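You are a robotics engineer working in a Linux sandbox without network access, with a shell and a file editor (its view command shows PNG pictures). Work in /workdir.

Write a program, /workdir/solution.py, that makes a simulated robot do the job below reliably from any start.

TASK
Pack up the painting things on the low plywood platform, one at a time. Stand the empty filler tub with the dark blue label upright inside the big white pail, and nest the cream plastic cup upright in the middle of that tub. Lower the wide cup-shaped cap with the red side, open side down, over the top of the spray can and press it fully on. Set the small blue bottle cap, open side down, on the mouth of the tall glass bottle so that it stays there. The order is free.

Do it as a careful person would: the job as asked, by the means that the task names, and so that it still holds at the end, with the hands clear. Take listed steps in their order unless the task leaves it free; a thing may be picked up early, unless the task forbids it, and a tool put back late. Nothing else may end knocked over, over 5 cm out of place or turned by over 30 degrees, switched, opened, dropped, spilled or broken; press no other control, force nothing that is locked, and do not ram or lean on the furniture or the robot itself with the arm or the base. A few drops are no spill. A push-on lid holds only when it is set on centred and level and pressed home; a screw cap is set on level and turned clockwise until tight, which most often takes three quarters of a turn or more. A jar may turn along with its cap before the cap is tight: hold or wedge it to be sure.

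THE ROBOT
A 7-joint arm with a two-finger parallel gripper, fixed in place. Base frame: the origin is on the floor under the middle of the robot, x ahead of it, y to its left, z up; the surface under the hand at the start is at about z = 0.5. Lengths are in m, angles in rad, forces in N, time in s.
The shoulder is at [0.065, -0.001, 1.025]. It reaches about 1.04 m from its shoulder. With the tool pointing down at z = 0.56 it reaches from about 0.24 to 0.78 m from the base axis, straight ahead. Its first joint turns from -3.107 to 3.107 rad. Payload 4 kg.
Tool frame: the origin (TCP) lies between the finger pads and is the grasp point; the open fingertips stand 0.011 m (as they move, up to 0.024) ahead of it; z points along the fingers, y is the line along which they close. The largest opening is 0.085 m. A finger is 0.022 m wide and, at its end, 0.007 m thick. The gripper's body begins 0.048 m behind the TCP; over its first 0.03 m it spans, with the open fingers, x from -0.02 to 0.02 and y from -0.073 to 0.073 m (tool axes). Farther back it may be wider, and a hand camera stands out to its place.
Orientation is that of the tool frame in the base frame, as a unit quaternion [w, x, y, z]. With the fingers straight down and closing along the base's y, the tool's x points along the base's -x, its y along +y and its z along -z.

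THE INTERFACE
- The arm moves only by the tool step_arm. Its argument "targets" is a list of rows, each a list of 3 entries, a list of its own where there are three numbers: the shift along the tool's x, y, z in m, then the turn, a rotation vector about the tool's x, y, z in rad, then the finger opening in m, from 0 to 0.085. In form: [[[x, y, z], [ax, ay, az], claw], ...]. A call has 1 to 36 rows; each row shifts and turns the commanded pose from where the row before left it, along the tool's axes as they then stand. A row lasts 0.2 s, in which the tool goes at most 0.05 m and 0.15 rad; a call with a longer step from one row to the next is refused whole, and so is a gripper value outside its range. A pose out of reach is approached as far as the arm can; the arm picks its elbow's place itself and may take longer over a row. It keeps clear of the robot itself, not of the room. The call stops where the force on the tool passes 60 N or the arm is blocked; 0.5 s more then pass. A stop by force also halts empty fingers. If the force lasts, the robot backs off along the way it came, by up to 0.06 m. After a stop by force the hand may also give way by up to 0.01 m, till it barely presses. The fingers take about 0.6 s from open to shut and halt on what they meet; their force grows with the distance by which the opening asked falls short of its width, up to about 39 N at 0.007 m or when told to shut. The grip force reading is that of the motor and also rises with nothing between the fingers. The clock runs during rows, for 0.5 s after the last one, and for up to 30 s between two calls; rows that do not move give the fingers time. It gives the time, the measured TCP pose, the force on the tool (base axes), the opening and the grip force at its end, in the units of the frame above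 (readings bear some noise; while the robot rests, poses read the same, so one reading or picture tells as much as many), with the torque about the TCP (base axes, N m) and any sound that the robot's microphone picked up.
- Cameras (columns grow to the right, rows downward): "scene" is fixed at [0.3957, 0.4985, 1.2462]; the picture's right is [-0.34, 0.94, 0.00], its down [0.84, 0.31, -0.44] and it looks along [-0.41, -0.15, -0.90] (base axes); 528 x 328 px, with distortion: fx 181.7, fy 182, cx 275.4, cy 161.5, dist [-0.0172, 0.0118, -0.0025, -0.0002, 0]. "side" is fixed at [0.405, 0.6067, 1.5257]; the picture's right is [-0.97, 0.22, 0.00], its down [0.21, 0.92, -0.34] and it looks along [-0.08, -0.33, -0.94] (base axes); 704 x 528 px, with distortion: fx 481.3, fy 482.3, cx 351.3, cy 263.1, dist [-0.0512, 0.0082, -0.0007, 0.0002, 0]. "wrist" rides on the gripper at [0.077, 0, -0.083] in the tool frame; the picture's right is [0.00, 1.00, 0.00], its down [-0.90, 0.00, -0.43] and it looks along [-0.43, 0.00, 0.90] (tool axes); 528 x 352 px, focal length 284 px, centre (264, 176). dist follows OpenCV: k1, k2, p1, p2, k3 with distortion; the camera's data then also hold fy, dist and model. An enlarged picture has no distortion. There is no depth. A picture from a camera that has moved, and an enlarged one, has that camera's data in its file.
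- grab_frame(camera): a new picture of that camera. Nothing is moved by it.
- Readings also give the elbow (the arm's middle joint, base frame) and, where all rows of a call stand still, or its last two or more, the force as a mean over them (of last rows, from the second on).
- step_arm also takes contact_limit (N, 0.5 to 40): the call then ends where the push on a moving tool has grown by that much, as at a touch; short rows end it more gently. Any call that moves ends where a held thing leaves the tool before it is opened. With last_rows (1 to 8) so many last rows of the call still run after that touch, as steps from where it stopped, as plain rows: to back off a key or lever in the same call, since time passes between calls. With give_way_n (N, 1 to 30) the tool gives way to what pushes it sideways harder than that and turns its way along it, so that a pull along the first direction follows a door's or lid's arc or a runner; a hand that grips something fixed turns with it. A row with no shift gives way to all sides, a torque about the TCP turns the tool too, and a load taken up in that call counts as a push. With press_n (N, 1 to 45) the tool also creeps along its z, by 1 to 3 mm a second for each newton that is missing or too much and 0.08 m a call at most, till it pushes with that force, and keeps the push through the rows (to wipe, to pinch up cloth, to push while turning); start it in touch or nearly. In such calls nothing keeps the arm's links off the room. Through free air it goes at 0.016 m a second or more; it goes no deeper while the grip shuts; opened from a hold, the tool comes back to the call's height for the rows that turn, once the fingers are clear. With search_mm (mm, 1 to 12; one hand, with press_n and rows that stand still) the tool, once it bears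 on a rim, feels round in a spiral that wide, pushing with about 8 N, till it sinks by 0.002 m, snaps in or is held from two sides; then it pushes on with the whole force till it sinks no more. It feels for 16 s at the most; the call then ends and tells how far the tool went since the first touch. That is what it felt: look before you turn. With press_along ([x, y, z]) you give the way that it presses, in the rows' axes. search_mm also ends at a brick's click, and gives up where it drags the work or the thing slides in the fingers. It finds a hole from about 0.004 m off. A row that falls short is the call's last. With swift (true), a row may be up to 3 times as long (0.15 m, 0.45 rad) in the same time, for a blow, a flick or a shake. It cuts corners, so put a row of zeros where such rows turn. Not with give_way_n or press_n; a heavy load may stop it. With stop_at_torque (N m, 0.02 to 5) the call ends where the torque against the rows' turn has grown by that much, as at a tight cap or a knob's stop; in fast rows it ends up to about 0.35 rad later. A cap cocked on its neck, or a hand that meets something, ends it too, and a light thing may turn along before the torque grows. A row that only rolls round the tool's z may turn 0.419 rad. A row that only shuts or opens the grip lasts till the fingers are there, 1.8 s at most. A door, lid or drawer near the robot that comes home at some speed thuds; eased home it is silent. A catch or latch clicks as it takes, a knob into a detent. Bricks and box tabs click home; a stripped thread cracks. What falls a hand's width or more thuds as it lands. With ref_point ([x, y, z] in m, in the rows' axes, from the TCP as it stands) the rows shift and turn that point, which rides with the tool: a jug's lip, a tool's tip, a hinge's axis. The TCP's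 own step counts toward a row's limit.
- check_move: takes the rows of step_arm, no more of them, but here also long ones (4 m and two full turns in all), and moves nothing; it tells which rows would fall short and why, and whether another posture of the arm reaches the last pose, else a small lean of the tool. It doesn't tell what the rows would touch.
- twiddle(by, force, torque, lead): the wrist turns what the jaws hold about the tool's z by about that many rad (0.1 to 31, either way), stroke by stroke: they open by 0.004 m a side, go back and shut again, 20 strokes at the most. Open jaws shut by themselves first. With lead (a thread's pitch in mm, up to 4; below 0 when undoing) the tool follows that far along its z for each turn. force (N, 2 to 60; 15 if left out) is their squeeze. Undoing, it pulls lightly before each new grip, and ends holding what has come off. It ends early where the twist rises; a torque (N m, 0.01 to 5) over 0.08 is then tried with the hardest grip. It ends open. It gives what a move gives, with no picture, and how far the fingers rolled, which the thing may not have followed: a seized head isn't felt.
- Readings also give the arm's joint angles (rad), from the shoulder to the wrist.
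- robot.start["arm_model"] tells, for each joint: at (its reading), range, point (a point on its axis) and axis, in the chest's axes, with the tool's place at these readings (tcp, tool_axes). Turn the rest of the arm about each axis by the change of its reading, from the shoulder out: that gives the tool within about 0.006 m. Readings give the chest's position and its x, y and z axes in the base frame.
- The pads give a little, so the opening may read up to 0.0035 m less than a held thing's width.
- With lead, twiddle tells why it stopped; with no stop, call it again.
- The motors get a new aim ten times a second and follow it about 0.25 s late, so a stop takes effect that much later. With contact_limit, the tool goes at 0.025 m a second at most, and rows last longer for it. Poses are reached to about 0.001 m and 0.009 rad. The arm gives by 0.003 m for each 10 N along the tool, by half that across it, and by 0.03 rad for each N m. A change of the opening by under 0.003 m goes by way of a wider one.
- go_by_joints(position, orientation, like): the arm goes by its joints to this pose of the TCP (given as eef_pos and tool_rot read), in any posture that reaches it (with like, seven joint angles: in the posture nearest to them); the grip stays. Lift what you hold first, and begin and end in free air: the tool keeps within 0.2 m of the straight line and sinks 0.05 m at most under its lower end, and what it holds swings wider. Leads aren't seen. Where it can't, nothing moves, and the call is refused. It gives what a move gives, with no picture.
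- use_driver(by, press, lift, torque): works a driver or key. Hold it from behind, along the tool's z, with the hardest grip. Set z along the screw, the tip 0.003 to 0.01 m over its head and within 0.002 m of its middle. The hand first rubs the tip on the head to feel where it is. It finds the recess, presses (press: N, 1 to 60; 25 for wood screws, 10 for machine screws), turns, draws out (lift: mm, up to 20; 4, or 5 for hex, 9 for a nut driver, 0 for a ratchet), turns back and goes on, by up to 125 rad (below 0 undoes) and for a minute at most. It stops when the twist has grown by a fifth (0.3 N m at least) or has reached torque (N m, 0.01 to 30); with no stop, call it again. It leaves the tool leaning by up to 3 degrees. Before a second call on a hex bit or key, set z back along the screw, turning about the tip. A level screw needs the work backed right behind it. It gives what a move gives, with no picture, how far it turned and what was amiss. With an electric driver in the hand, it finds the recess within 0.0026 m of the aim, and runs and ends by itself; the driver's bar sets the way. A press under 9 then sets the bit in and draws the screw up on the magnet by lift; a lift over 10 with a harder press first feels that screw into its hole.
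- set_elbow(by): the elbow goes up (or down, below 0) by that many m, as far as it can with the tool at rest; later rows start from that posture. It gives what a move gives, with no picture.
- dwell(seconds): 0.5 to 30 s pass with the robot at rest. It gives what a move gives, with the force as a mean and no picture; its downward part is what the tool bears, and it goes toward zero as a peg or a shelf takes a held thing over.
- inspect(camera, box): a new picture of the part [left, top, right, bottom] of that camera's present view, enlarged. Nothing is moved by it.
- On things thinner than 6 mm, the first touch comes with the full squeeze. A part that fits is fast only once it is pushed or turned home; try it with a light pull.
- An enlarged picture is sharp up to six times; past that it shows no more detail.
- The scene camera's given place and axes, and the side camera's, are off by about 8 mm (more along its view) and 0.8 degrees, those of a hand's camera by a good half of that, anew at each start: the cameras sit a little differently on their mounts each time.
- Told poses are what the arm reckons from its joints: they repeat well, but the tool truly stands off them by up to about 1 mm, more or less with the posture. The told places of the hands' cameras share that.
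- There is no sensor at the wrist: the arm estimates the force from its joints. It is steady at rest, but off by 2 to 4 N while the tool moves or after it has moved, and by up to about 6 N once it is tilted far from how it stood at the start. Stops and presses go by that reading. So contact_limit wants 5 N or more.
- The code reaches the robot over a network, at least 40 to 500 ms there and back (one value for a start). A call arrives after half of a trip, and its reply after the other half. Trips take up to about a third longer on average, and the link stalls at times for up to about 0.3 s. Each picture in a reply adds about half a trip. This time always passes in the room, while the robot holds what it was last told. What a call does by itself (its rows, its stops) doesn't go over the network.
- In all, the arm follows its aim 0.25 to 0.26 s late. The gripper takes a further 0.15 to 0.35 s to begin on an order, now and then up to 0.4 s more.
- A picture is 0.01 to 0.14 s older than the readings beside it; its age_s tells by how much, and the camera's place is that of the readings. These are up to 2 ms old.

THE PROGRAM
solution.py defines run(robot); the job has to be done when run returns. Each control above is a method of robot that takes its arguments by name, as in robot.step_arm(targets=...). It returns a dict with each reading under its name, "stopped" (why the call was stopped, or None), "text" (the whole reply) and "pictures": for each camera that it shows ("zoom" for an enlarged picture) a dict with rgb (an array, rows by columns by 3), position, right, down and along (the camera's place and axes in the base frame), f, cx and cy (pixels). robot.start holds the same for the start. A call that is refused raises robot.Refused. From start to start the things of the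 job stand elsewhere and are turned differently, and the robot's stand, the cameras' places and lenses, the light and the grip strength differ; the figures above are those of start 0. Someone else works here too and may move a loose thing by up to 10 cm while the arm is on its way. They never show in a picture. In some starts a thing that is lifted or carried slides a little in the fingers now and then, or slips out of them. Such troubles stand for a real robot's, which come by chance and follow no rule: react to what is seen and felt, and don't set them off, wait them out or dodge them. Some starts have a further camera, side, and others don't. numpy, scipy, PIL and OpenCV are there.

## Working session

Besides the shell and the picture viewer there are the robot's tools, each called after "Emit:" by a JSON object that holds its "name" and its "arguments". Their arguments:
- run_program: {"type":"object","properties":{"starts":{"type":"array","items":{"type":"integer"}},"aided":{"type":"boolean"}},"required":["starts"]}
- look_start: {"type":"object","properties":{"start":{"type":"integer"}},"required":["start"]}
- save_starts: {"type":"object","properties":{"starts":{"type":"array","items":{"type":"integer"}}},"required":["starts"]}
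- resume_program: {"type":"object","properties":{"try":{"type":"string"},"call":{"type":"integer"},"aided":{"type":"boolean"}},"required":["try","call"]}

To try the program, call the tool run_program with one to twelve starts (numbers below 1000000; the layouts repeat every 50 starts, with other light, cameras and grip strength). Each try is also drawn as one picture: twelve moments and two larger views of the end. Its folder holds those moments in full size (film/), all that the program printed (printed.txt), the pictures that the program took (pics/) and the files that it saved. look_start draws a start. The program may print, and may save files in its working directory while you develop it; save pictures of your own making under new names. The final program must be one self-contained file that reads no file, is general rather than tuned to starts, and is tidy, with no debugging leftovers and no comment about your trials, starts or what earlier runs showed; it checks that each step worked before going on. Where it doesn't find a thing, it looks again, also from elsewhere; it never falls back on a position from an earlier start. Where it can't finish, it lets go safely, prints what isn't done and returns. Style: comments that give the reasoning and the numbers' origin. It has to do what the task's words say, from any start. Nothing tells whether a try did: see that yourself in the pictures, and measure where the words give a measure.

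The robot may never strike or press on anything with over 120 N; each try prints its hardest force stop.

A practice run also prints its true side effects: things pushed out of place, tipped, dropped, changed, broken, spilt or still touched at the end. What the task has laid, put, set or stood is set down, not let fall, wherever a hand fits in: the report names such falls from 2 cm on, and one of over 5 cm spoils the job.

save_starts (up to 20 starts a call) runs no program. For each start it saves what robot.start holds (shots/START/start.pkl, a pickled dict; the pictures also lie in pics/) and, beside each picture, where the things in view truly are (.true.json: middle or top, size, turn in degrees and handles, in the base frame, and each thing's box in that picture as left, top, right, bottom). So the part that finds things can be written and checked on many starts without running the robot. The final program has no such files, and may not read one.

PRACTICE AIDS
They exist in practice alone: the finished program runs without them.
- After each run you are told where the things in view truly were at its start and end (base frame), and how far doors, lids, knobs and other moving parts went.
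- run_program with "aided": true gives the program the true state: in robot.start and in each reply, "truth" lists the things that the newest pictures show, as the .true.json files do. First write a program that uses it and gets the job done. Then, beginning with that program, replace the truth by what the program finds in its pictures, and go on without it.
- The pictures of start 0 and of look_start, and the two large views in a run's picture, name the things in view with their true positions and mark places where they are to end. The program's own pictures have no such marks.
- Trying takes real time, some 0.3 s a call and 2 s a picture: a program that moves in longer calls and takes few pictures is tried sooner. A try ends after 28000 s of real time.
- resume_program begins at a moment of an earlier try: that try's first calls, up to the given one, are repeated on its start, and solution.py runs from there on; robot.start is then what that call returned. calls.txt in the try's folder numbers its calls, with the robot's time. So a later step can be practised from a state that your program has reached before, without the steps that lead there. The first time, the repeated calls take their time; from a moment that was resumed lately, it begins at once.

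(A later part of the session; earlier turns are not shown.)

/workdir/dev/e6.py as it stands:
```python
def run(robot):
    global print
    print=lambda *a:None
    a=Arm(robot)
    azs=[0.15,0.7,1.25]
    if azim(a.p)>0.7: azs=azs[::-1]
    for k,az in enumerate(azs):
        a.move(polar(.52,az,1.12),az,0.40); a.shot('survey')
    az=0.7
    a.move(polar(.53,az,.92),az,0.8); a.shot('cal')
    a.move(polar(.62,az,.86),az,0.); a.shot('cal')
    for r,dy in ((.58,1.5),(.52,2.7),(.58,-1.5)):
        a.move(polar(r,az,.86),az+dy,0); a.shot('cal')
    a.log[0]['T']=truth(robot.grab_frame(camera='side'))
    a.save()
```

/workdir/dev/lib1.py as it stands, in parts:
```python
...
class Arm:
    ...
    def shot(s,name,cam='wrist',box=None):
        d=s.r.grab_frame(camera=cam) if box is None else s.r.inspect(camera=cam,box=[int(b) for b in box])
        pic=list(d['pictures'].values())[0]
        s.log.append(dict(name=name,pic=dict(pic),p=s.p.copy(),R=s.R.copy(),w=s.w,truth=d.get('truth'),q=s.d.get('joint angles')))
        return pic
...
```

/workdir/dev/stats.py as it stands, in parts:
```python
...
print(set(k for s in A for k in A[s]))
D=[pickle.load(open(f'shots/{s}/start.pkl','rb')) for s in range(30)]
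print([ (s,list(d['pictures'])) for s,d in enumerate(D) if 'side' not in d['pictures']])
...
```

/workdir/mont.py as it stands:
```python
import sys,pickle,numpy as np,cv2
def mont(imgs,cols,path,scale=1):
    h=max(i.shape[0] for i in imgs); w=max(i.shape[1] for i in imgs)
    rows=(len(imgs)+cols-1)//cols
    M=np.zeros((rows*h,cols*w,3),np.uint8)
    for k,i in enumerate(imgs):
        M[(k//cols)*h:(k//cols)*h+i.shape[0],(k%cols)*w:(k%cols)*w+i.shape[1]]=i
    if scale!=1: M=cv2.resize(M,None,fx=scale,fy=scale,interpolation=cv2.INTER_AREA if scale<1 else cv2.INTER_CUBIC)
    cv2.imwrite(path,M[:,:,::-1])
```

Emit:
{"name": "run_program", "arguments": {"starts": [2,3,4,5,6,7,8,9,10,11,12,13], "aided": true}}

```text
start 2: the program ran to its end; ended at 29 s after 17 calls; force stops 0; side effects: none; picture: runs/010_start2/film.png
truly, at the start (base frame, m): screw cap middle [0.555, 0.265, 0.507], turned -45.0 degrees; glass bottle middle [0.605, 0.341, 0.627], turned -134.0 degrees; spray paint can middle [0.625, 0.232, 0.586], turned -140.0 degrees; empty filler tub middle [0.448, 0.23, 0.567], turned 54.0 degrees; white pot top [0.359, 0.375, 0.504], turned -28.0 degrees; plastic cup middle [0.652, 0.071, 0.542], turned -102.0 degrees; white pail middle [0.359, 0.375, 0.6], turned -28.0 degrees
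truly, at the end (base frame, m): screw cap middle [0.555, 0.265, 0.507], turned -45.0 degrees; glass bottle middle [0.605, 0.341, 0.627], turned -134.0 degrees; spray paint can middle [0.625, 0.232, 0.586], turned -140.0 degrees; empty filler tub middle [0.448, 0.23, 0.567], turned 54.0 degrees; white pot top [0.359, 0.375, 0.504], turned -28.0 degrees; plastic cup middle [0.652, 0.071, 0.542], turned -102.0 degrees; white pail middle [0.359, 0.375, 0.6], turned -28.0 degrees; spray can cap middle [0.428, 0.548, 0.525], turned -45.0 degrees

start 3: the program ran to its end; ended at 32 s after 17 calls; force stops 0; side effects: none; picture: runs/010_start3/film.png
truly, at the start (base frame, m): screw cap middle [0.588, 0.248, 0.507], turned -45.0 degrees; glass bottle middle [0.547, 0.433, 0.627], turned 30.0 degrees; spray paint can middle [0.498, 0.211, 0.586], turned -125.0 degrees; empty filler tub middle [0.662, 0.095, 0.567], turned -169.0 degrees; white pot top [0.248, 0.509, 0.504], turned -88.0 degrees; plastic cup middle [0.712, 0.281, 0.542], turned 148.0 degrees
truly, at the end (base frame, m): screw cap middle [0.588, 0.248, 0.507], turned -45.0 degrees; glass bottle middle [0.547, 0.433, 0.627], turned 30.0 degrees; spray paint can middle [0.498, 0.211, 0.586], turned -125.0 degrees; empty filler tub middle [0.662, 0.095, 0.567], turned -169.0 degrees; white pot top [0.248, 0.509, 0.504], turned -88.0 degrees; plastic cup middle [0.712, 0.281, 0.542], turned 148.0 degrees; spray can cap middle [0.46, 0.531, 0.525], turned -45.0 degrees; white pail middle [0.248, 0.509, 0.6], turned -88.0 degrees

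start 4: the program ran to its end; ended at 33 s after 17 calls; force stops 0; side effects: none; picture: runs/010_start4/film.png
truly, at the start (base frame, m): screw cap middle [0.596, 0.224, 0.507], turned -45.0 degrees; glass bottle middle [0.392, 0.326, 0.627], turned 100.0 degrees; spray paint can middle [0.53, 0.272, 0.586], turned -33.0 degrees; empty filler tub middle [0.663, 0.03, 0.567], turned 112.0 degrees; white pot top [0.246, 0.511, 0.504], turned -175.0 degrees; plastic cup middle [0.785, 0.075, 0.542], turned -68.0 degrees; white pail middle [0.246, 0.511, 0.6], turned -175.0 degrees; spray can cap middle [0.469, 0.507, 0.525], turned -45.0 degrees
truly, at the end (base frame, m): screw cap middle [0.596, 0.224, 0.507], turned -45.0 degrees; glass bottle middle [0.392, 0.326, 0.627], turned 100.0 degrees; spray paint can middle [0.53, 0.272, 0.586], turned -33.0 degrees; empty filler tub middle [0.663, 0.03, 0.567], turned 112.0 degrees; plastic cup middle [0.785, 0.075, 0.542], turned -68.0 degrees; spray can cap middle [0.469, 0.507, 0.525], turned -45.0 degrees; white pail middle [0.246, 0.511, 0.6], turned -175.0 degrees

start 5: the program ran to its end; ended at 35 s after 17 calls; force stops 0; side effects: none; picture: runs/010_start5/film.png
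truly, at the start (base frame, m): screw cap middle [0.561, 0.188, 0.507], turned -45.0 degrees; glass bottle middle [0.408, 0.275, 0.627], turned 51.0 degrees; spray paint can middle [0.58, 0.329, 0.586], turned 85.0 degrees; empty filler tub middle [0.662, 0.22, 0.567], turned 171.0 degrees; white pot top [0.197, 0.415, 0.504], turned 154.0 degrees; plastic cup middle [0.675, 0.003, 0.542], turned -179.0 degrees
truly, at the end (base frame, m): screw cap middle [0.561, 0.188, 0.507], turned -45.0 degrees; glass bottle middle [0.408, 0.275, 0.627], turned 51.0 degrees; spray paint can middle [0.58, 0.329, 0.586], turned 85.0 degrees; empty filler tub middle [0.662, 0.22, 0.567], turned 171.0 degrees; white pot top [0.197, 0.415, 0.504], turned 154.0 degrees; plastic cup middle [0.675, 0.003, 0.542], turned -179.0 degrees; spray can cap middle [0.434, 0.471, 0.525], turned -45.0 degrees; white pail middle [0.197, 0.415, 0.6], turned 154.0 degrees

start 6: the program ran to its end; ended at 33 s after 17 calls; force stops 0; side effects: none; picture: runs/010_start6/film.png
truly, at the start (base frame, m): screw cap middle [0.677, 0.215, 0.507], turned -45.0 degrees; glass bottle middle [0.646, 0.344, 0.627], turned 129.0 degrees; spray paint can middle [0.551, 0.144, 0.586], turned 60.0 degrees; empty filler tub middle [0.738, 0.269, 0.567], turned 32.0 degrees; plastic cup middle [0.822, 0.058, 0.542], turned 42.0 degrees
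truly, at the end (base frame, m): screw cap middle [0.677, 0.215, 0.507], turned -45.0 degrees; glass bottle middle [0.646, 0.344, 0.627], turned 129.0 degrees; spray paint can middle [0.551, 0.144, 0.586], turned 60.0 degrees; empty filler tub middle [0.738, 0.269, 0.567], turned 32.0 degrees; plastic cup middle [0.822, 0.058, 0.542], turned 42.0 degrees; spray can cap middle [0.549, 0.497, 0.525], turned -45.0 degrees; white pail middle [0.297, 0.489, 0.6], turned 180.0 degrees

start 7: the program ran to its end; ended at 39 s after 17 calls; force stops 0; side effects: none; picture: runs/010_start7/film.png
truly, at the start (base frame, m): screw cap middle [0.508, 0.383, 0.507], turned -45.0 degrees; glass bottle middle [0.477, 0.473, 0.627], turned -110.0 degrees; spray paint can middle [0.358, 0.383, 0.586], turned 108.0 degrees; empty filler tub middle [0.601, 0.208, 0.567], turned 17.0 degrees; white pot top [0.198, 0.573, 0.504], turned 18.0 degrees; plastic cup middle [0.767, 0.215, 0.542], turned 99.0 degrees
truly, at the end (base frame, m): screw cap middle [0.508, 0.383, 0.507], turned -45.0 degrees; glass bottle middle [0.477, 0.473, 0.627], turned -110.0 degrees; spray paint can middle [0.358, 0.383, 0.586], turned 108.0 degrees; empty filler tub middle [0.601, 0.208, 0.567], turned 17.0 degrees; white pot top [0.198, 0.573, 0.504], turned 18.0 degrees; plastic cup middle [0.767, 0.215, 0.542], turned 99.0 degrees

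start 8: the program ran to its end; ended at 35 s after 17 calls; force stops 0; side effects: none; picture: runs/010_start8/film.png
truly, at the start (base frame, m): screw cap middle [0.617, 0.133, 0.507], turned -45.0 degrees; glass bottle middle [0.601, 0.245, 0.627], turned -71.0 degrees; spray paint can middle [0.465, 0.103, 0.586], turned -136.0 degrees; empty filler tub middle [0.801, -0.021, 0.567], turned -110.0 degrees; white pot top [0.226, 0.425, 0.504], turned 56.0 degrees; plastic cup middle [0.669, -0.044, 0.542], turned -53.0 degrees; white pail middle [0.226, 0.425, 0.6], turned 56.0 degrees
truly, at the end (base frame, m): screw cap middle [0.617, 0.133, 0.507], turned -45.0 degrees; glass bottle middle [0.601, 0.245, 0.627], turned -71.0 degrees; spray paint can middle [0.465, 0.103, 0.586], turned -136.0 degrees; empty filler tub middle [0.801, -0.021, 0.567], turned -110.0 degrees; white pot top [0.226, 0.425, 0.504], turned 56.0 degrees; plastic cup middle [0.669, -0.044, 0.542], turned -53.0 degrees; spray can cap middle [0.489, 0.416, 0.525], turned -45.0 degrees; white pail middle [0.226, 0.425, 0.6], turned 56.0 degrees

start 9: the program ran to its end; ended at 29 s after 17 calls; force stops 0; side effects: none; picture: runs/010_start9/film.png
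truly, at the start (base frame, m): screw cap middle [0.531, 0.289, 0.507], turned -45.0 degrees; glass bottle middle [0.375, 0.395, 0.627], turned 145.0 degrees; spray paint can middle [0.459, 0.344, 0.586], turned 14.0 degrees; empty filler tub middle [0.608, 0.014, 0.567], turned 55.0 degrees; white pot top [0.196, 0.521, 0.504], turned -139.0 degrees; plastic cup middle [0.662, 0.333, 0.542], turned 99.0 degrees
truly, at the end (base frame, m): screw cap middle [0.531, 0.289, 0.507], turned -45.0 degrees; glass bottle middle [0.375, 0.395, 0.627], turned 145.0 degrees; spray paint can middle [0.459, 0.344, 0.586], turned 14.0 degrees; empty filler tub middle [0.608, 0.014, 0.567], turned 55.0 degrees; white pot top [0.196, 0.521, 0.504], turned -139.0 degrees; plastic cup middle [0.662, 0.333, 0.542], turned 99.0 degrees; spray can cap middle [0.404, 0.572, 0.525], turned -45.0 degrees; white pail middle [0.196, 0.521, 0.6], turned -139.0 degrees

start 10: the program ran to its end; ended at 29 s after 17 calls; force stops 0; side effects: none; picture: runs/010_start10/film.png
truly, at the start (base frame, m): screw cap middle [0.655, 0.236, 0.507], turned -45.0 degrees; glass bottle middle [0.555, 0.195, 0.627], turned -113.0 degrees; spray paint can middle [0.666, 0.109, 0.586], turned -23.0 degrees; empty filler tub middle [0.86, 0.198, 0.567], turned -29.0 degrees; white pot top [0.455, 0.305, 0.504], turned -157.0 degrees; plastic cup middle [0.745, 0.004, 0.542], turned 48.0 degrees; white pail middle [0.455, 0.305, 0.6], turned -157.0 degrees
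truly, at the end (base frame, m): screw cap middle [0.655, 0.236, 0.507], turned -45.0 degrees; glass bottle middle [0.555, 0.195, 0.627], turned -113.0 degrees; spray paint can middle [0.666, 0.109, 0.586], turned -23.0 degrees; empty filler tub middle [0.86, 0.198, 0.567], turned -29.0 degrees; white pot top [0.455, 0.305, 0.504], turned -157.0 degrees; plastic cup middle [0.745, 0.004, 0.542], turned 48.0 degrees; white pail middle [0.455, 0.305, 0.6], turned -157.0 degrees; spray can cap middle [0.527, 0.519, 0.525], turned -45.0 degrees

start 11: the program ran to its end; ended at 29 s after 17 calls; force stops 0; side effects: none; picture: runs/010_start11/film.png
truly, at the start (base frame, m): screw cap middle [0.636, 0.297, 0.507], turned -45.0 degrees; glass bottle middle [0.548, 0.393, 0.627], turned -27.0 degrees; spray paint can middle [0.471, 0.258, 0.586], turned 174.0 degrees; empty filler tub middle [0.656, 0.061, 0.567], turned 102.0 degrees; white pot top [0.322, 0.383, 0.504], turned -67.0 degrees; plastic cup middle [0.705, 0.257, 0.542], turned -35.0 degrees; white pail middle [0.322, 0.383, 0.6], turned -67.0 degrees
truly, at the end (base frame, m): screw cap middle [0.636, 0.297, 0.507], turned -45.0 degrees; glass bottle middle [0.548, 0.393, 0.627], turned -27.0 degrees; spray paint can middle [0.471, 0.258, 0.586], turned 174.0 degrees; empty filler tub middle [0.656, 0.061, 0.567], turned 102.0 degrees; plastic cup middle [0.705, 0.257, 0.542], turned -35.0 degrees; white pail middle [0.322, 0.383, 0.6], turned -67.0 degrees; spray can cap middle [0.508, 0.579, 0.525], turned -45.0 degrees

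start 12: the program ran to its end; ended at 31 s after 17 calls; force stops 0; side effects: none; picture: runs/010_start12/film.png
truly, at the start (base frame, m): screw cap middle [0.694, 0.198, 0.507], turned -45.0 degrees; glass bottle middle [0.655, 0.344, 0.627], turned 46.0 degrees; spray paint can middle [0.623, 0.165, 0.586], turned 111.0 degrees; empty filler tub middle [0.812, 0.091, 0.567], turned 91.0 degrees; white pot top [0.435, 0.3, 0.504], turned 39.0 degrees; plastic cup middle [0.773, 0.222, 0.542], turned 128.0 degrees; white pail middle [0.435, 0.3, 0.6], turned 39.0 degrees
truly, at the end (base frame, m): screw cap middle [0.694, 0.198, 0.507], turned -45.0 degrees; glass bottle middle [0.655, 0.344, 0.627], turned 46.0 degrees; spray paint can middle [0.623, 0.165, 0.586], turned 111.0 degrees; empty filler tub middle [0.812, 0.091, 0.567], turned 91.0 degrees; white pot top [0.435, 0.3, 0.504], turned 39.0 degrees; plastic cup middle [0.773, 0.222, 0.542], turned 128.0 degrees; white pail middle [0.435, 0.3, 0.6], turned 39.0 degrees; spray can cap middle [0.566, 0.48, 0.525], turned -45.0 degrees

start 13: the program ran to its end; ended at 30 s after 17 calls; force stops 0; side effects: none; picture: runs/010_start13/film.png
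truly, at the start (base frame, m): screw cap middle [0.629, 0.289, 0.507], turned -45.0 degrees; glass bottle middle [0.597, 0.371, 0.627], turned -86.0 degrees; spray paint can middle [0.438, 0.336, 0.586], turned 96.0 degrees; empty filler tub middle [0.525, 0.245, 0.567], turned 26.0 degrees; white pot top [0.244, 0.506, 0.504], turned 57.0 degrees; plastic cup middle [0.727, 0.234, 0.542], turned -120.0 degrees
truly, at the end (base frame, m): screw cap middle [0.629, 0.289, 0.507], turned -45.0 degrees; glass bottle middle [0.597, 0.371, 0.627], turned -86.0 degrees; spray paint can middle [0.438, 0.336, 0.586], turned 96.0 degrees; empty filler tub middle [0.525, 0.245, 0.567], turned 26.0 degrees; white pot top [0.244, 0.506, 0.504], turned 57.0 degrees; plastic cup middle [0.727, 0.234, 0.542], turned -120.0 degrees; spray can cap middle [0.501, 0.572, 0.525], turned -45.0 degrees; white pail middle [0.244, 0.506, 0.6], turned 57.0 degrees
```

```bash
cd /workdir; cat > dev/data.py <<'E'
import sys,glob,pickle,json; sys.path.insert(0,'/workdir'); sys.path.insert(0,'/workdir/dev')
import numpy as np,cv2
from mont import mont
SC={1:(.452,.523),2:(.428,.548),3:(.46,.531),4:(.469,.507),5:(.434,.471),6:(.549,.497),8:(.489,.416),9:(.404,.572),10:(.527,.519),11:(.508,.579),12:(.566,.48),13:(.501,.572)}
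NM={'screw cap':'bottle cap','glass bottle':'bottle','spray paint can':'can','empty filler tub':'tub','white pot':'pail','white pail':'pail','plastic cup':'cup','spray can cap':'can cap'}
def true(s):
    T={}
    for f in glob.glob(f'/workdir/shots/{s%50}/pics/*.true.json'):
        for t in json.load(open(f))['things']: T[NM[t['name']]]=np.array(t.get('centre',t.get('top'))[:2])
    if s in SC: T['can cap']=np.array(SC[s])
    if s==6: T['pail']=np.array([.297,.489])
    return T
def load(s):
    f=glob.glob(f'/workdir/runs/0{"09" if s<2 else "10"}_start{s}/log.pkl')[0]
    return [l for l in pickle.load(open(f,'rb')) if l['name']!='tile']
E
cat > dev/t1.py <<'E'
from data import *
from lib1 import proj
ims=[]
for s in range(30):
    pic=pickle.load(open(f'shots/{s}/start.pkl','rb'))['pictures']['wrist']
    im=cv2.GaussianBlur(pic['rgb'].astype(np.float32),(0,0),1)+4
    a=np.log(im[...,0]/im[...,1]); b=np.log(im[...,1]/im[...,2])
    m=(b>.45)&(a>.15)&(a<.6)
    H=np.histogram2d(a.ravel(),b.ravel(),bins=[150,250],range=[[-.5,1],[-1,1.5]])[0]
    ims.append(np.repeat((np.clip(np.log1p(H)*35,0,255)).astype(np.uint8)[...,None],3,2))
    ims[-1][50,:,0]=255; ims[-1][:,100,0]=255; ims[-1][:,150,1]=155
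    print(s,m.mean().round(2),np.percentile(a[m],[5,50,95]).round(2),np.percentile(b[m],[5,50,95]).round(2),np.median(im[m],0).round())
mont(ims,6,'v/a.png')
E
python3 dev/t1.py
```

```text
0 0.15 [0.3  0.36 0.38] [0.48 0.65 0.73] [135.  95.  49.]
1 0.26 [0.27 0.31 0.34] [0.48 0.64 0.75] [139. 102.  54.]
2 0.17 [0.26 0.29 0.33] [0.47 0.55 0.65] [164. 122.  71.]
3 0.15 [0.25 0.29 0.32] [0.47 0.57 0.64] [149. 110.  62.]
4 0.24 [0.26 0.31 0.33] [0.47 0.62 0.68] [146. 108.  58.]
5 0.21 [0.29 0.34 0.37] [0.48 0.6  0.67] [165. 118.  65.]
6 0.13 [0.29 0.32 0.37] [0.48 0.65 0.76] [153. 108.  56.]
7 0.31 [0.27 0.33 0.38] [0.48 0.62 0.75] [161. 117.  63.]
8 0.31 [0.29 0.33 0.35] [0.52 0.65 0.76] [116.  84.  43.]
9 0.28 [0.26 0.33 0.36] [0.47 0.66 0.74] [152. 110.  58.]
10 0.22 [0.27 0.31 0.36] [0.47 0.55 0.7 ] [144. 105.  60.]
11 0.21 [0.28 0.33 0.37] [0.51 0.66 0.78] [132.  94.  50.]
12 0.32 [0.31 0.33 0.38] [0.54 0.65 0.8 ] [162. 116.  62.]
13 0.31 [0.29 0.33 0.36] [0.49 0.62 0.74] [140. 100.  54.]
14 0.21 [0.27 0.3  0.33] [0.47 0.57 0.66] [135. 100.  57.]
15 0.26 [0.24 0.3  0.33] [0.47 0.61 0.7 ] [131.  96.  53.]
16 0.12 [0.28 0.31 0.35] [0.46 0.6  0.74] [135.  99.  56.]
17 0.16 [0.28 0.32 0.37] [0.47 0.63 0.76] [151. 110.  60.]
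18 0.04 [0.19 0.24 0.28] [0.46 0.54 0.66] [126.  98.  55.]
19 0.27 [0.25 0.29 0.34] [0.48 0.59 0.71] [151. 113.  63.]
20 0.28 [0.27 0.3  0.33] [0.47 0.54 0.64] [132.  98.  58.]
21 0.22 [0.25 0.29 0.34] [0.5  0.62 0.75] [127.  95.  52.]
22 0.31 [0.22 0.27 0.31] [0.49 0.64 0.73] [144. 109.  58.]
23 0.21 [0.26 0.32 0.35] [0.47 0.61 0.71] [133.  96.  53.]
24 0.29 [0.29 0.33 0.35] [0.48 0.62 0.71] [137.  99.  54.]
25 0.35 [0.33 0.37 0.39] [0.56 0.68 0.76] [139.  96.  49.]
26 0.31 [0.3  0.33 0.36] [0.57 0.65 0.76] [103.  74.  39.]
27 0.25 [0.29 0.34 0.37] [0.47 0.61 0.71] [111.  79.  42.]
28 0.29 [0.25 0.29 0.32] [0.48 0.6  0.69] [124.  93.  51.]
29 0.17 [0.24 0.29 0.31] [0.48 0.65 0.71] [129.  96.  50.]
```

View /workdir/v/a.png

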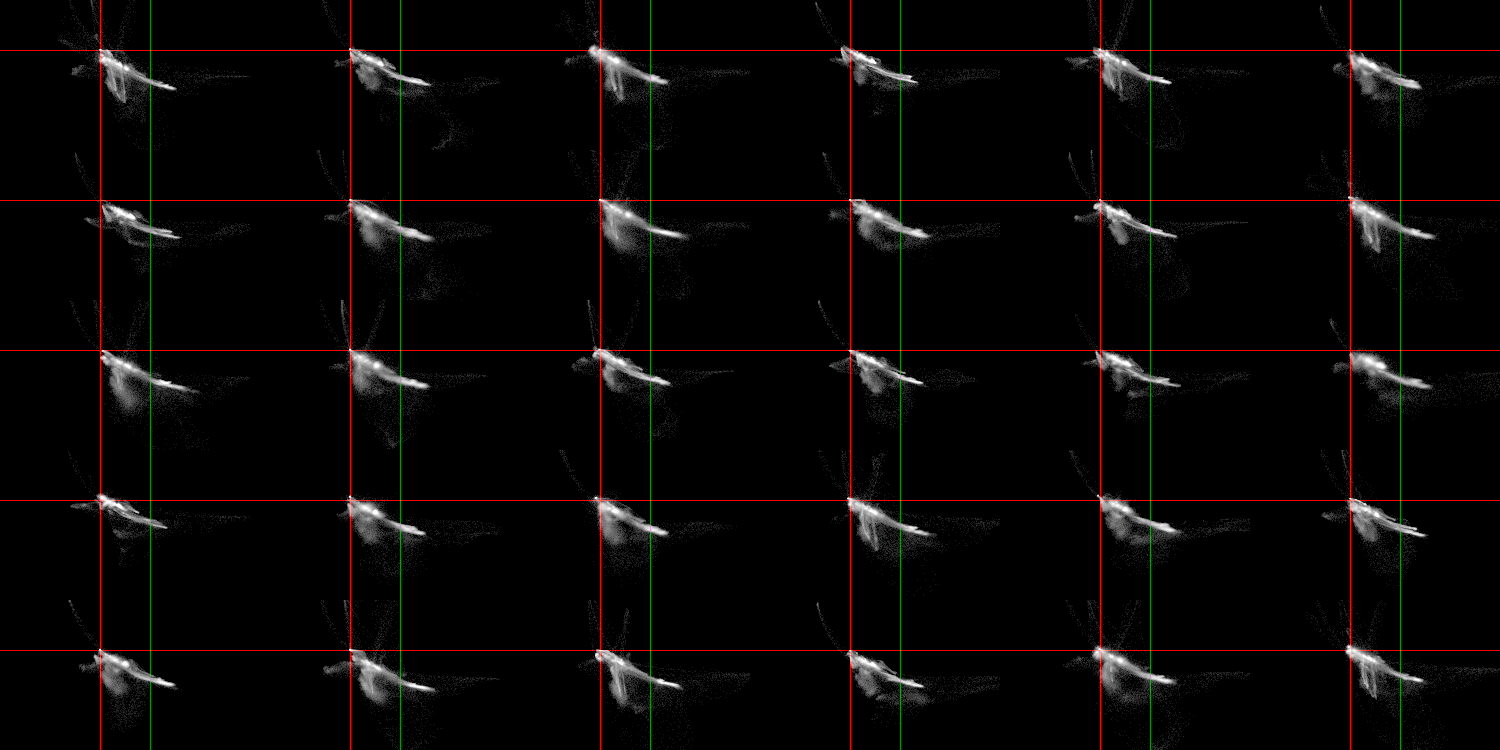

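```bash
cd /workdir; cat > dev/t2.py <<'E'
from data import *
from scipy.spatial.transform import Rotation as Rot
from scipy.optimize import least_squares
from scipy.spatial import cKDTree
import itertools,time
class View:
    def __init__(s,pic,mount=np.zeros(6)):
        s.pic=pic; s.rgb=np.ascontiguousarray(pic['rgb']); s.f=pic['f']; s.c=np.array([pic['cx'],pic['cy']])-.5
        s.remount(mount)
    def remount(s,m):
        ax=np.c_[s.pic['right'],s.pic['down'],s.pic['along']]
        s.pos=s.pic['position']+ax@m[:3]; s.axes=ax@Rot.from_rotvec(m[3:6]).as_matrix()
    def project(s,P):
        q=(np.asarray(P)-s.pos)@s.axes
        return s.c+s.f*q[...,:2]/np.maximum(q[...,2:],1e-6)
    def on_plane(s,uv,z):
        uv=np.asarray(uv,float)
        d=np.concatenate([(uv-s.c)/s.f,np.ones(uv.shape[:-1]+(1,))],-1)@s.axes.T
        return s.pos+d*((z-s.pos[2])/d[...,2:])
    def sample(s,im,P,border=0):
        q=s.project(P).astype(np.float32)
        return cv2.remap(im,q[...,0],q[...,1],cv2.INTER_LINEAR,borderValue=border)
def chroma(rgb,sig=1):
    im=cv2.GaussianBlur(rgb.astype(np.float32),(0,0),sig)+4
    return np.log(im[...,0]/im[...,1]),np.log(im[...,1]/im[...,2]),im.mean(2)
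def wood(v):
    a,b,l=chroma(v.rgb)
    return (b>.42)&(b<.95)&(abs(a-.17-.24*b)<.1)&(l>35)
def specks(v,z=.5):
    res=.001
    m=cv2.morphologyEx(wood(v).astype(np.uint8),cv2.MORPH_CLOSE,np.ones((5,5),np.uint8))
    m=cv2.erode(m,np.ones((9,9),np.uint8),borderValue=0)
    vv,uu=np.nonzero(m)
    P=v.on_plane(np.c_[uu,vv],z)
    lo,hi=np.percentile(P[:,:2],[.2,99.8],axis=0)
    G=np.stack(np.meshgrid(np.arange(lo[0],hi[0],res),np.arange(lo[1],hi[1],res),[z]),-1)[:,:,0]
    g=np.log(v.sample(v.rgb[...,:2].astype(np.float32).sum(2),G)+8)
    M=v.sample(m,G)>0
    d=cv2.GaussianBlur(g,(0,0),5)-cv2.GaussianBlur(g,(0,0),2.2)
    pk=(d==cv2.dilate(d,np.ones((11,11),np.uint8)))&M&(d>.015)
    pk[[0,-1]]=False;pk[:,[0,-1]]=False
    i,j=np.nonzero(pk)
    dx=(d[i,j+1]-d[i,j-1])/2/(2*d[i,j]-d[i,j+1]-d[i,j-1]); dy=(d[i+1,j]-d[i-1,j])/2/(2*d[i,j]-d[i+1,j]-d[i-1,j])
    P=G[i,j]+np.c_[dx,dy,0*dx]*res
    return v.project(P),d[i,j]
def calibrate(V,verbose=False):
    S=[specks(v)[0] for v in V]
    def plane(x):
        for v in V: v.remount(x)
        return [v.on_plane(s,x[6])[:,:2] for v,s in zip(V,S)]
    x=np.r_[np.zeros(6),.5]
    for it,gate in enumerate((.004,.003,.0015,.0012)):
        P=plane(x); pairs=[]
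        for a,b in itertools.combinations(range(len(V)),2):
            D=P[a][:,None]-P[b][None]
            shift=np.zeros(2)
            if it==0:
                near=D[np.linalg.norm(D,axis=2)<.04]
                if len(near)<5: continue
                votes=cKDTree(near).query_ball_point(near,gate,return_length=True)
                if votes.max()<6: continue
                shift=near[votes.argmax()]
            i,j=np.nonzero(np.linalg.norm(D-shift,axis=2)<gate)
            pairs.append((a,b,i,j))
        def res(x):
            P=plane(x)
            return np.concatenate([(P[a][i]-P[b][j]).ravel() for a,b,i,j in pairs])/.0005
        r=least_squares(res,x,loss='soft_l1' if it==0 else 'cauchy',x_scale=.005); x=r.x
    e=res(x)*.5
    if verbose: print([len(s) for s in S],len(e)//2,'rms %.2f'%e.std(),(x[:3]*1e3).round(1),np.degrees(x[3:6]).round(2),x[6].round(4))
    return x
if __name__=='__main__':
    C={}
    for s in range(14):
        V=[View(l['pic']) for l in load(s)]
        t=time.time(); print(s,end=' ');C[s]=calibrate(V,True)
        x2=calibrate([View(l['pic']) for l in load(s)[3:]]); d=x2-C[s]; print('      ',(d[:3]*1e3).round(1),np.degrees(d[3:6]).round(2),(d[6]*1e3).round(1),round(time.time()-t,1))
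    pickle.dump(C,open('dev/cal.pkl','wb'))
E
python3 dev/t2.py
```

```text
0 [129, 211, 189, 139, 135, 152, 143, 98] 950 rms 0.56 [ 0.4 -3.1 -6.9] [0.08 0.21 0.23] 0.4987
       [-1.1  1.4 -0.4] [ 0.13  0.14 -0.16] 0.1 1.3
1 [108, 104, 83, 110, 84, 89, 84, 70] 975 rms 0.37 [-4.7 -1.4 -2.5] [ 0.18  0.65 -0.18] 0.5007
       [ 0.2 -0.4  0.2] [-0.05 -0.02  0.01] 0.2 1.0
2 [205, 461, 458, 338, 177, 401, 264, 170] 744 rms 0.48 [-2.2  1.9  7.7] [-0.06 -0.29  0.06] 0.5
       [-0.2  0.3 -0.4] [0.04 0.02 0.04] -0.5 1.7
3 [84, 98, 60, 72, 69, 54, 63, 49] 854 rms 0.32 [ 2.6 -0.1 -0.7] [-0.07 -0.02  0.05] 0.5001
       [-0.7 -0.   0. ] [0.   0.07 0.05] -0.1 1.0
4 [74, 84, 87, 92, 90, 79, 82, 60] 1011 rms 0.47 [ 2.8 -1.1 -4.9] [-0.51 -0.11  0.2 ] 0.5
       [-0.5 -0.  -0.3] [-0.01  0.07 -0.12] -0.3 1.1
5 [176, 185, 173, 168, 139, 158, 155, 130] 938 rms 0.44 [-8.5  0.1 -7.2] [ 0.27 -0.26  0.16] 0.5004
       [-0.3 -0.4 -0.9] [-0.03  0.01  0.05] -1.3 1.6
6 [86, 88, 65, 82, 72, 75, 78, 58] 1013 rms 0.45 [-0.7  0.3 -2.7] [ 0.13  0.28 -0.18] 0.4991
       [0.2 0.9 1.3] [ 0.07  0.01 -0.16] 2.2 1.2
7 [369, 366, 276, 340, 198, 251, 277, 180] 1147 rms 0.44 [-1.1 -1.2 -2.5] [-0.3   0.01 -0.1 ] 0.5003
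       [0.6 0.2 0.4] [ 0.01 -0.07  0.01] 0.8 2.1
8 [301, 422, 382, 279, 247, 313, 201, 196] 1226 rms 0.47 [ 4.2 -0.2 -7.9] [-0.11 -0.19 -0.4 ] 0.5012
       [-0.3 -0.4 -0.1] [-0.05  0.06 -0.14] 0.1 1.8
9 [415, 390, 352, 285, 237, 368, 319, 219] 657 rms 0.54 [-4.7  1.5 -2.5] [ 0.14 -0.13  0.15] 0.5006
       [ 0.4  0.3 -0.9] [ 0.04 -0.03 -0.06] -1.0 2.7
10 [81, 89, 69, 77, 81, 67, 58, 66] 468 rms 0.51 [-1.5 -0.1 -2.5] [ 0.2   0.37 -0.7 ] 0.4991
       [ 0.4 -1.8  2.6] [-0.31 -0.16  0.46] 7.0 1.7
11 [281, 450, 401, 300, 194, 268, 217, 168] 518 rms 0.58 [  1.4   2.4 -11. ] [ 0.03 -0.14  0.24] 0.5017
       [-0.9  0.7 -1. ] [ 0.12  0.13 -0.08] -1.9 2.1
12 [157, 231, 201, 158, 103, 114, 96, 95] 1062 rms 0.45 [-1.8 -1.9 -1.9] [-0.11  0.31 -0.4 ] 0.4998
       [-0.6  0.   0.3] [-0.01  0.04  0.13] 0.4 1.5
13 [488, 548, 323, 348, 230, 347, 335, 207] 670 rms 0.51 [ -2.6   0.3 -12.1] [-0.35  0.47 -0.06] 0.5001
       [-0.9  0.8 -0.2] [0.08 0.09 0.04] 0.2 2.0
```

```bash
cd /workdir; cat > dev/t3.py <<'E'
from t2 import *
import t2
C=pickle.load(open('dev/cal.pkl','rb'))
ims=[]
for s in (3,13):
    V=[View(l['pic'],C[s]) for l in load(s)]
    for v in V[1],V[4],V[6]:
        uv,d=specks(v); im=v.rgb.copy()
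        for (u,w),k in zip(uv,d): cv2.circle(im,(int(u),int(w)),5,(0,255,0) if k>.035 else (0,0,255),1)
        ims.append(im)
mont(ims,3,'v/a.png',1.2)
sp=t2.specks
for thr in (.025,.04):
  t2.specks=lambda v:(lambda u,d:(u[d>thr],d[d>thr]))(*sp(v))
  for s in range(0,14):
    V=[View(l['pic']) for l in load(s)]
    x=calibrate(V,False)
    S=[t2.specks(v)[0] for v in V]
    for v in V: v.remount(x)
    P=[v.on_plane(q,x[6])[:,:2] for v,q in zip(V,S)]
    tot=[];wi=[]
    for a,b in itertools.combinations(range(8),2):
        D=P[a][:,None]-P[b][None]; D=D[np.linalg.norm(D,axis=2)<.003]
        if len(D)>5: tot.append(np.median(D,0)); wi.append(D-np.median(D,0))
    print(thr,s,[len(q) for q in S],'sys %.2f rand %.2f'%(np.std(tot)*1e3,1.48e3*np.median(abs(np.concatenate(wi)))),(x[:3]*1e3).round(1),np.degrees(x[3:6]).round(2),x[6].round(4))
E
python3 dev/t3.py
```

```text
0.025 0 [59, 86, 76, 64, 66, 61, 66, 39] sys 0.69 rand 0.41 [ 0.5 -3.2 -6.8] [0.08 0.2  0.23] 0.4987
0.025 1 [59, 58, 34, 49, 43, 45, 42, 47] sys 0.13 rand 0.26 [-4.7 -1.5 -2.4] [ 0.17  0.65 -0.18] 0.5006
0.025 2 [59, 112, 104, 88, 57, 96, 56, 52] sys 0.22 rand 0.44 [-2.2  1.9  7.7] [-0.06 -0.29  0.06] 0.5
0.025 3 [53, 60, 36, 49, 44, 41, 39, 29] sys 0.13 rand 0.23 [ 2.6 -0.1 -0.6] [-0.08 -0.02  0.06] 0.5001
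0.025 4 [41, 50, 47, 46, 59, 45, 46, 36] sys 0.39 rand 0.29 [ 2.8 -1.  -4.8] [-0.51 -0.11  0.2 ] 0.5
0.025 5 [52, 56, 46, 49, 60, 39, 49, 40] sys 0.19 rand 0.34 [-8.5  0.1 -7.2] [ 0.26 -0.26  0.16] 0.5004
0.025 6 [52, 58, 44, 53, 46, 46, 47, 39] sys 0.39 rand 0.23 [-0.7  0.3 -2.7] [ 0.13  0.27 -0.19] 0.4992
0.025 7 [108, 109, 92, 90, 62, 67, 81, 66] sys 0.14 rand 0.39 [-1.1 -1.2 -2.6] [-0.3   0.01 -0.09] 0.5003
0.025 8 [73, 103, 99, 61, 68, 96, 66, 59] sys 0.34 rand 0.37 [ 4.3 -0.1 -7.9] [-0.11 -0.19 -0.4 ] 0.5011
0.025 9 [91, 84, 78, 73, 65, 95, 83, 54] sys 0.37 rand 0.70 [-4.8  1.7 -2.5] [ 0.15 -0.13  0.14] 0.5008
0.025 10 [39, 55, 45, 44, 50, 32, 41, 45] sys 0.95 rand 0.44 [-1.  -1.1 -1.5] [ 0.12  0.33 -0.73] 0.4986
0.025 11 [81, 117, 118, 91, 71, 78, 57, 49] sys 0.75 rand 0.50 [  1.4   2.1 -10.8] [ 0.   -0.14  0.25] 0.5016
0.025 12 [60, 86, 83, 61, 57, 43, 42, 51] sys 0.30 rand 0.35 [-1.7 -1.8 -2. ] [-0.1   0.31 -0.41] 0.4999
0.025 13 [123, 139, 99, 97, 65, 116, 77, 69] sys 0.28 rand 0.62 [ -2.6   0.3 -12.1] [-0.34  0.47 -0.06] 0.5001
0.04 0 [44, 70, 64, 57, 57, 49, 52, 33] sys 0.71 rand 0.41 [ 0.4 -3.2 -6.9] [0.08 0.21 0.23] 0.4988
0.04 1 [39, 37, 22, 33, 34, 31, 27, 26] sys 0.14 rand 0.22 [-4.7 -1.5 -2.4] [ 0.17  0.65 -0.18] 0.5006
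0.04 2 [28, 51, 43, 38, 41, 34, 30, 24] sys 0.23 rand 0.38 [-2.2  1.9  7.7] [-0.06 -0.29  0.06] 0.5
0.04 3 [37, 47, 23, 31, 32, 27, 30, 22] sys 0.13 rand 0.20 [ 2.6 -0.1 -0.6] [-0.07 -0.02  0.06] 0.5001
0.04 4 [28, 33, 31, 33, 44, 35, 33, 20] sys 0.41 rand 0.25 [ 2.8 -1.1 -4.7] [-0.5  -0.11  0.2 ] 0.4999
0.04 5 [36, 34, 22, 35, 42, 25, 31, 26] sys 0.19 rand 0.31 [-8.6  0.1 -7.3] [ 0.27 -0.25  0.16] 0.5004
0.04 6 [32, 39, 26, 39, 35, 34, 34, 26] sys 0.40 rand 0.20 [-0.7  0.2 -2.6] [ 0.12  0.27 -0.19] 0.4992
0.04 7 [60, 62, 51, 45, 40, 39, 46, 38] sys 0.15 rand 0.33 [-1.1 -1.1 -2.6] [-0.3   0.01 -0.09] 0.5004
0.04 8 [41, 63, 55, 44, 50, 51, 44, 37] sys 0.35 rand 0.33 [ 4.3 -0.2 -7.9] [-0.11 -0.2  -0.4 ] 0.5011
0.04 9 [32, 35, 21, 34, 40, 31, 34, 17] sys 0.41 rand 0.57 [-4.7  1.7 -2.5] [ 0.16 -0.13  0.14] 0.5007
0.04 10 [22, 32, 27, 27, 35, 23, 21, 25] sys 0.86 rand 0.42 [-1.6  1.5 -4.4] [ 0.3   0.4  -0.68] 0.5006
0.04 11 [40, 60, 50, 47, 47, 36, 36, 28] sys 0.77 rand 0.44 [  2.    2.2 -11.1] [ 0.02 -0.2   0.25] 0.5013
0.04 12 [47, 70, 55, 44, 48, 25, 36, 43] sys 0.32 rand 0.32 [-1.7 -1.9 -1.9] [-0.11  0.3  -0.41] 0.4999
0.04 13 [35, 37, 20, 35, 41, 38, 40, 27] sys 0.31 rand 0.54 [ -2.6   0.3 -12.1] [-0.34  0.47 -0.06] 0.5001
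```

View /workdir/v/a.png

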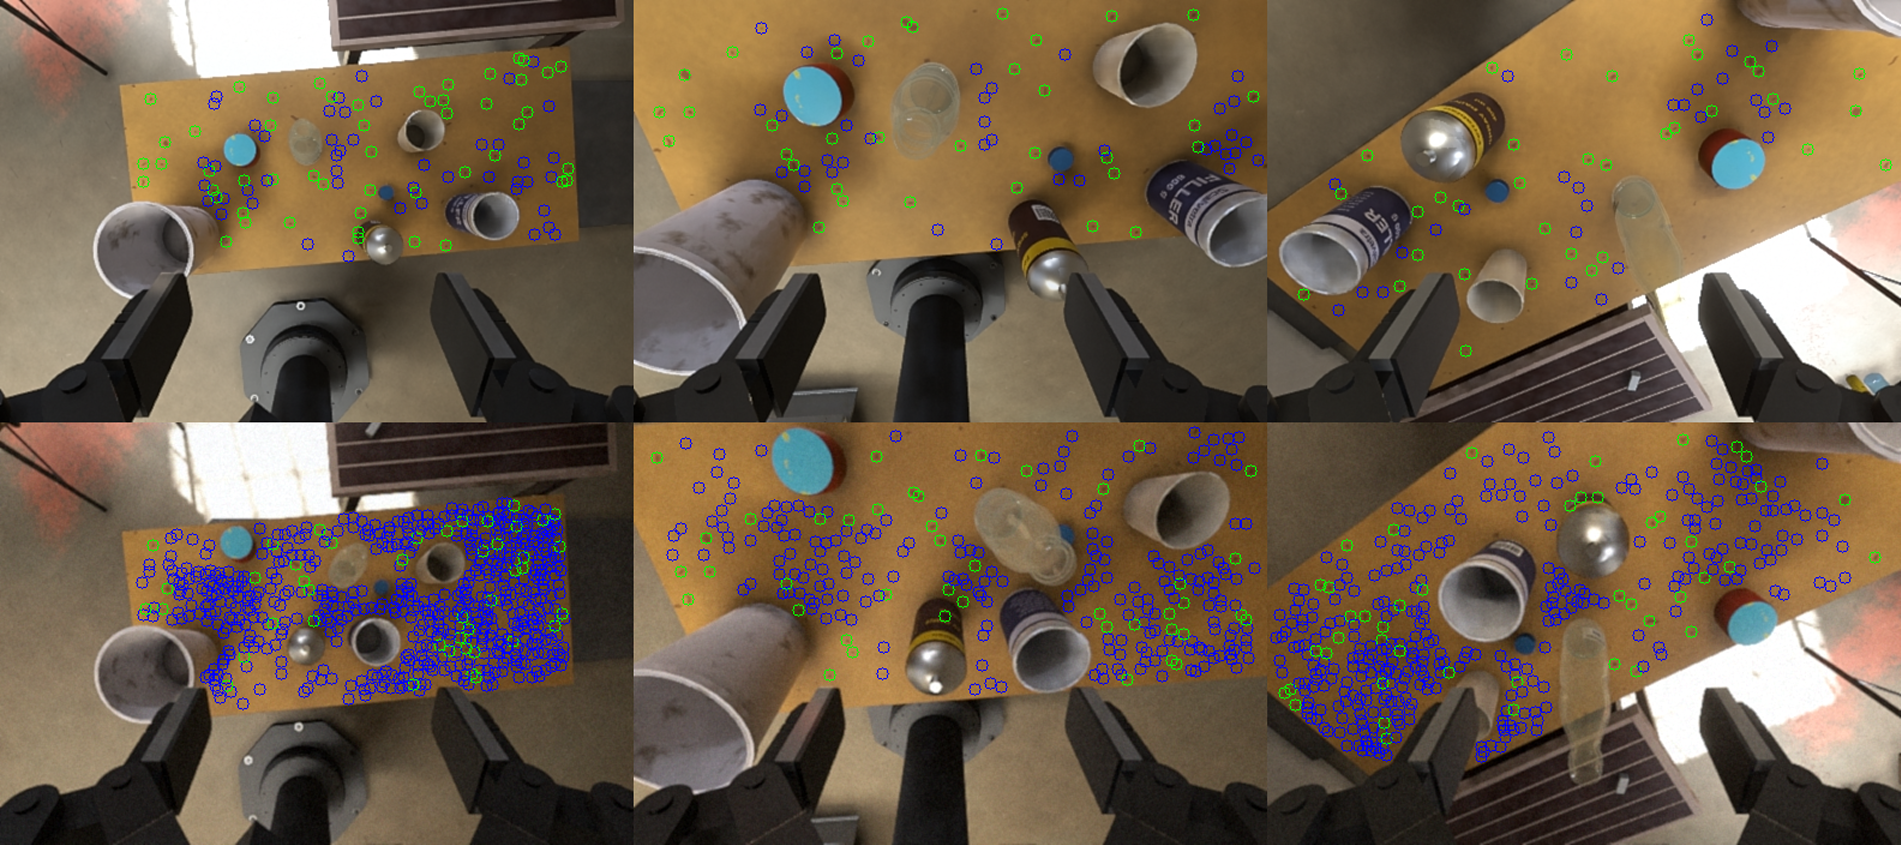

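```bash
cd /workdir; cat > dev/t4.py <<'E'
from t2 import *
import t2
sp=t2.specks
t2.specks=lambda v:(lambda u,d:(u[np.argsort(-d)[:50]],0))(*sp(v))
def joints(M,q):
    R=np.eye(3);t=np.zeros(3);out=[]
    for p,a,q0,qi in zip(M['point'],M['axis'],M['at'],q):
        p=np.array(p);a=np.array(a);out.append((R@p+t+[0,0,1.0247],R@a))
        Ri=Rot.from_rotvec(a*(qi-q0)).as_matrix(); t=t+R@(p-Ri@p); R=R@Ri
    return out
def study(s,L):
    M=pickle.load(open(f'shots/{s}/start.pkl','rb'))['arm_model']
    V=[View(l['pic']) for l in L]
    x=calibrate(V); S=[t2.specks(v)[0] for v in V]; J=[joints(M,l['q']) for l in L]
    def plane(x):
        for v,j in zip(V,J):
            v.remount(x)
            w=sum(d*a for d,(p,a) in zip(x[7:],j[1:6])); u=sum(d*np.cross(a,v.pos-p) for d,(p,a) in zip(x[7:],j[1:6]))
            v.pos=v.pos+u; v.axes=Rot.from_rotvec(w).as_matrix()@v.axes
        return [v.on_plane(q,x[6])[:,:2] for v,q in zip(V,S)]
    x=np.r_[x,np.zeros(5)]
    P=plane(x); pairs=[(a,b,*np.nonzero(np.linalg.norm(P[a][:,None]-P[b][None],axis=2)<.003)) for a,b in itertools.combinations(range(len(V)),2)]
    def sysf(x):
        P=plane(x); return 1e3*np.std([np.median(P[a][i]-P[b][j],0) for a,b,i,j in pairs if len(i)>5])
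    def res(x):
        P=plane(x); return np.r_[np.concatenate([(P[a][i]-P[b][j]).ravel() for a,b,i,j in pairs])/.0005,x[7:]/.002]
    y=least_squares(res,x,loss='soft_l1',x_scale=.005).x
    print(s,'%.2f -> %.2f'%(sysf(x),sysf(y)),(y[7:]*1e3).round(1),((y-x)[:3]*1e3).round(1),np.degrees((y-x)[3:6]).round(2),y[6].round(4),'|',(x[:3]*1e3).round(1),np.degrees(x[3:6]).round(2))
if __name__=='__main__':
  if len(sys.argv)>1:
    for f in sorted(glob.glob(f'runs/{sys.argv[1]}_start*/log.pkl')): study(int(f.split('start')[1].split('/')[0]),pickle.load(open(f,'rb')))
  else:
    for s in range(14): study(s,load(s))
E
python3 dev/t4.py; sed -i 's/a.shot(/a.grip(.085,4); a.shot(/g' dev/e6.py; cat dev/lib1.py dev/e6.py > solution.py
```

```text
0 0.74 -> 0.64 [ 1.1 -1.7 -0.6 -0.6  0.9] [-0.4  0.3 -0.3] [ 0.02  0.05 -0.02] 0.4988 | [ 0.4 -3.2 -6.7] [0.08 0.21 0.24]
1 0.13 -> 0.12 [-0.3  0.1  0.2  0.  -0.4] [ 0.1 -0.2 -0.1] [-0.02 -0.01 -0.01] 0.5005 | [-4.7 -1.5 -2.4] [ 0.17  0.65 -0.18]
2 0.23 -> 0.19 [-0.3  0.8  1.3  0.3 -0.7] [-0.1  0.1  0.4] [0.02 0.   0.03] 0.4998 | [-2.2  1.9  7.7] [-0.06 -0.29  0.06]
3 0.13 -> 0.11 [ 0.1  0.6  0.3 -0.  -0.2] [-0.  -0.   0.3] [-0.    0.    0.01] 0.4999 | [ 2.6 -0.1 -0.6] [-0.07 -0.02  0.06]
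4 0.39 -> 0.29 [-1.  -1.4  1.4 -0.3 -0.7] [-0.6  0.1  0.2] [ 0.01  0.05 -0.  ] 0.5002 | [ 2.9 -1.1 -4.9] [-0.51 -0.12  0.2 ]
5 0.19 -> 0.15 [ 0.9 -0.5 -0.4  0.4  0. ] [-0.  -0.1  0.1] [-0.01 -0.01 -0.  ] 0.4999 | [-8.5  0.1 -7.2] [ 0.27 -0.26  0.16]
6 0.39 -> 0.13 [-1.9  0.1  1.1 -1.   0.5] [-0.1  0.5  0.1] [ 0.06  0.04 -0.02] 0.5004 | [-0.7  0.3 -2.7] [ 0.13  0.28 -0.19]
7 0.15 -> 0.14 [-0.5 -0.5  0.6  0.1 -0.2] [ 0.2 -0.1  0.1] [-0.   -0.02 -0.01] 0.5004 | [-1.1 -1.2 -2.6] [-0.3   0.01 -0.1 ]
8 0.36 -> 0.13 [-1.3 -0.5  0.7 -0.4 -1. ] [-0.6 -0.4 -0.2] [-0.04  0.06  0.01] 0.5011 | [ 4.3 -0.1 -7.9] [-0.1  -0.19 -0.41]
9 0.39 -> 0.29 [ 0.1 -1.9 -0.4  0.1  0.3] [-0.  -0.4 -0. ] [-0.03 -0.    0.  ] 0.5007 | [-4.8  1.6 -2.5] [ 0.14 -0.13  0.15]
10 0.87 -> 0.62 [-0.6  3.9  1.3  1.1  0.5] [0.3 0.6 0.1] [ 0.04 -0.05  0.19] 0.4995 | [-1.  -1.  -1.7] [ 0.13  0.33 -0.73]
11 0.76 -> 0.67 [-2.   0.5  3.   0.2 -2.1] [-1.1 -0.7  1.2] [-0.04  0.1   0.05] 0.5004 | [  1.6   2.2 -11.2] [ 0.02 -0.17  0.26]
12 0.30 -> 0.18 [ 1.5  1.2 -1.  -0.2  0.1] [ 0.4 -0.3  0.1] [-0.04 -0.04 -0.01] 0.4992 | [-1.7 -1.9 -1.9] [-0.1   0.31 -0.4 ]
13 0.30 -> 0.27 [ 1.7  1.  -1.1 -0.4  0.9] [-0.   0.5 -0.1] [ 0.03  0.01 -0.01] 0.4999 | [ -2.6   0.3 -12.1] [-0.34  0.47 -0.06]
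```

Emit:
{"name": "run_program", "arguments": {"starts": [10,11], "aided": true}}

```text
start 10: the program ran to its end; ended at 40 s after 25 calls; force stops 0; side effects: none; picture: runs/011_start10/film.png
truly, at the start (base frame, m): screw cap middle [0.655, 0.236, 0.507], turned -45.0 degrees; glass bottle middle [0.555, 0.195, 0.627], turned -113.0 degrees; spray paint can middle [0.666, 0.109, 0.586], turned -23.0 degrees; empty filler tub middle [0.86, 0.198, 0.567], turned -29.0 degrees; white pot top [0.455, 0.305, 0.504], turned -157.0 degrees; plastic cup middle [0.745, 0.004, 0.542], turned 48.0 degrees; white pail middle [0.455, 0.305, 0.6], turned -157.0 degrees
truly, at the end (base frame, m): screw cap middle [0.655, 0.236, 0.507], turned -45.0 degrees; glass bottle middle [0.555, 0.195, 0.627], turned -113.0 degrees; spray paint can middle [0.666, 0.109, 0.586], turned -23.0 degrees; empty filler tub middle [0.86, 0.198, 0.567], turned -29.0 degrees; white pot top [0.455, 0.305, 0.504], turned -157.0 degrees; plastic cup middle [0.745, 0.004, 0.542], turned 48.0 degrees; white pail middle [0.455, 0.305, 0.6], turned -157.0 degrees; spray can cap middle [0.527, 0.519, 0.525], turned -45.0 degrees

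start 11: the program ran to its end; ended at 39 s after 25 calls; force stops 0; side effects: none; picture: runs/011_start11/film.png
truly, at the start (base frame, m): screw cap middle [0.636, 0.297, 0.507], turned -45.0 degrees; glass bottle middle [0.548, 0.393, 0.627], turned -27.0 degrees; spray paint can middle [0.471, 0.258, 0.586], turned 174.0 degrees; empty filler tub middle [0.656, 0.061, 0.567], turned 102.0 degrees; white pot top [0.322, 0.383, 0.504], turned -67.0 degrees; plastic cup middle [0.705, 0.257, 0.542], turned -35.0 degrees; white pail middle [0.322, 0.383, 0.6], turned -67.0 degrees
truly, at the end (base frame, m): screw cap middle [0.636, 0.297, 0.507], turned -45.0 degrees; glass bottle middle [0.548, 0.393, 0.627], turned -27.0 degrees; spray paint can middle [0.471, 0.258, 0.586], turned 174.0 degrees; empty filler tub middle [0.656, 0.061, 0.567], turned 102.0 degrees; plastic cup middle [0.705, 0.257, 0.542], turned -35.0 degrees; white pail middle [0.322, 0.383, 0.6], turned -67.0 degrees; spray can cap middle [0.508, 0.579, 0.525], turned -45.0 degrees
```

```bash
cd /workdir; python3 dev/t4.py 011
```

```text
10 0.78 -> 0.08 [-0.5 -0.4  0.4  1.4 -0.6] [ 0.1 -0.1 -0.7] [-0.01 -0.05  0.1 ] 0.4997 | [-0.3  0.   0.1] [ 0.22  0.29 -0.78]
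11 0.31 -> 0.20 [-0.3 -0.3  0.4 -0.2 -0.8] [-0.4 -0.4  0. ] [-0.05  0.03  0.02] 0.5009 | [  0.5   2.7 -11.6] [ 0.1  -0.04  0.18]
```

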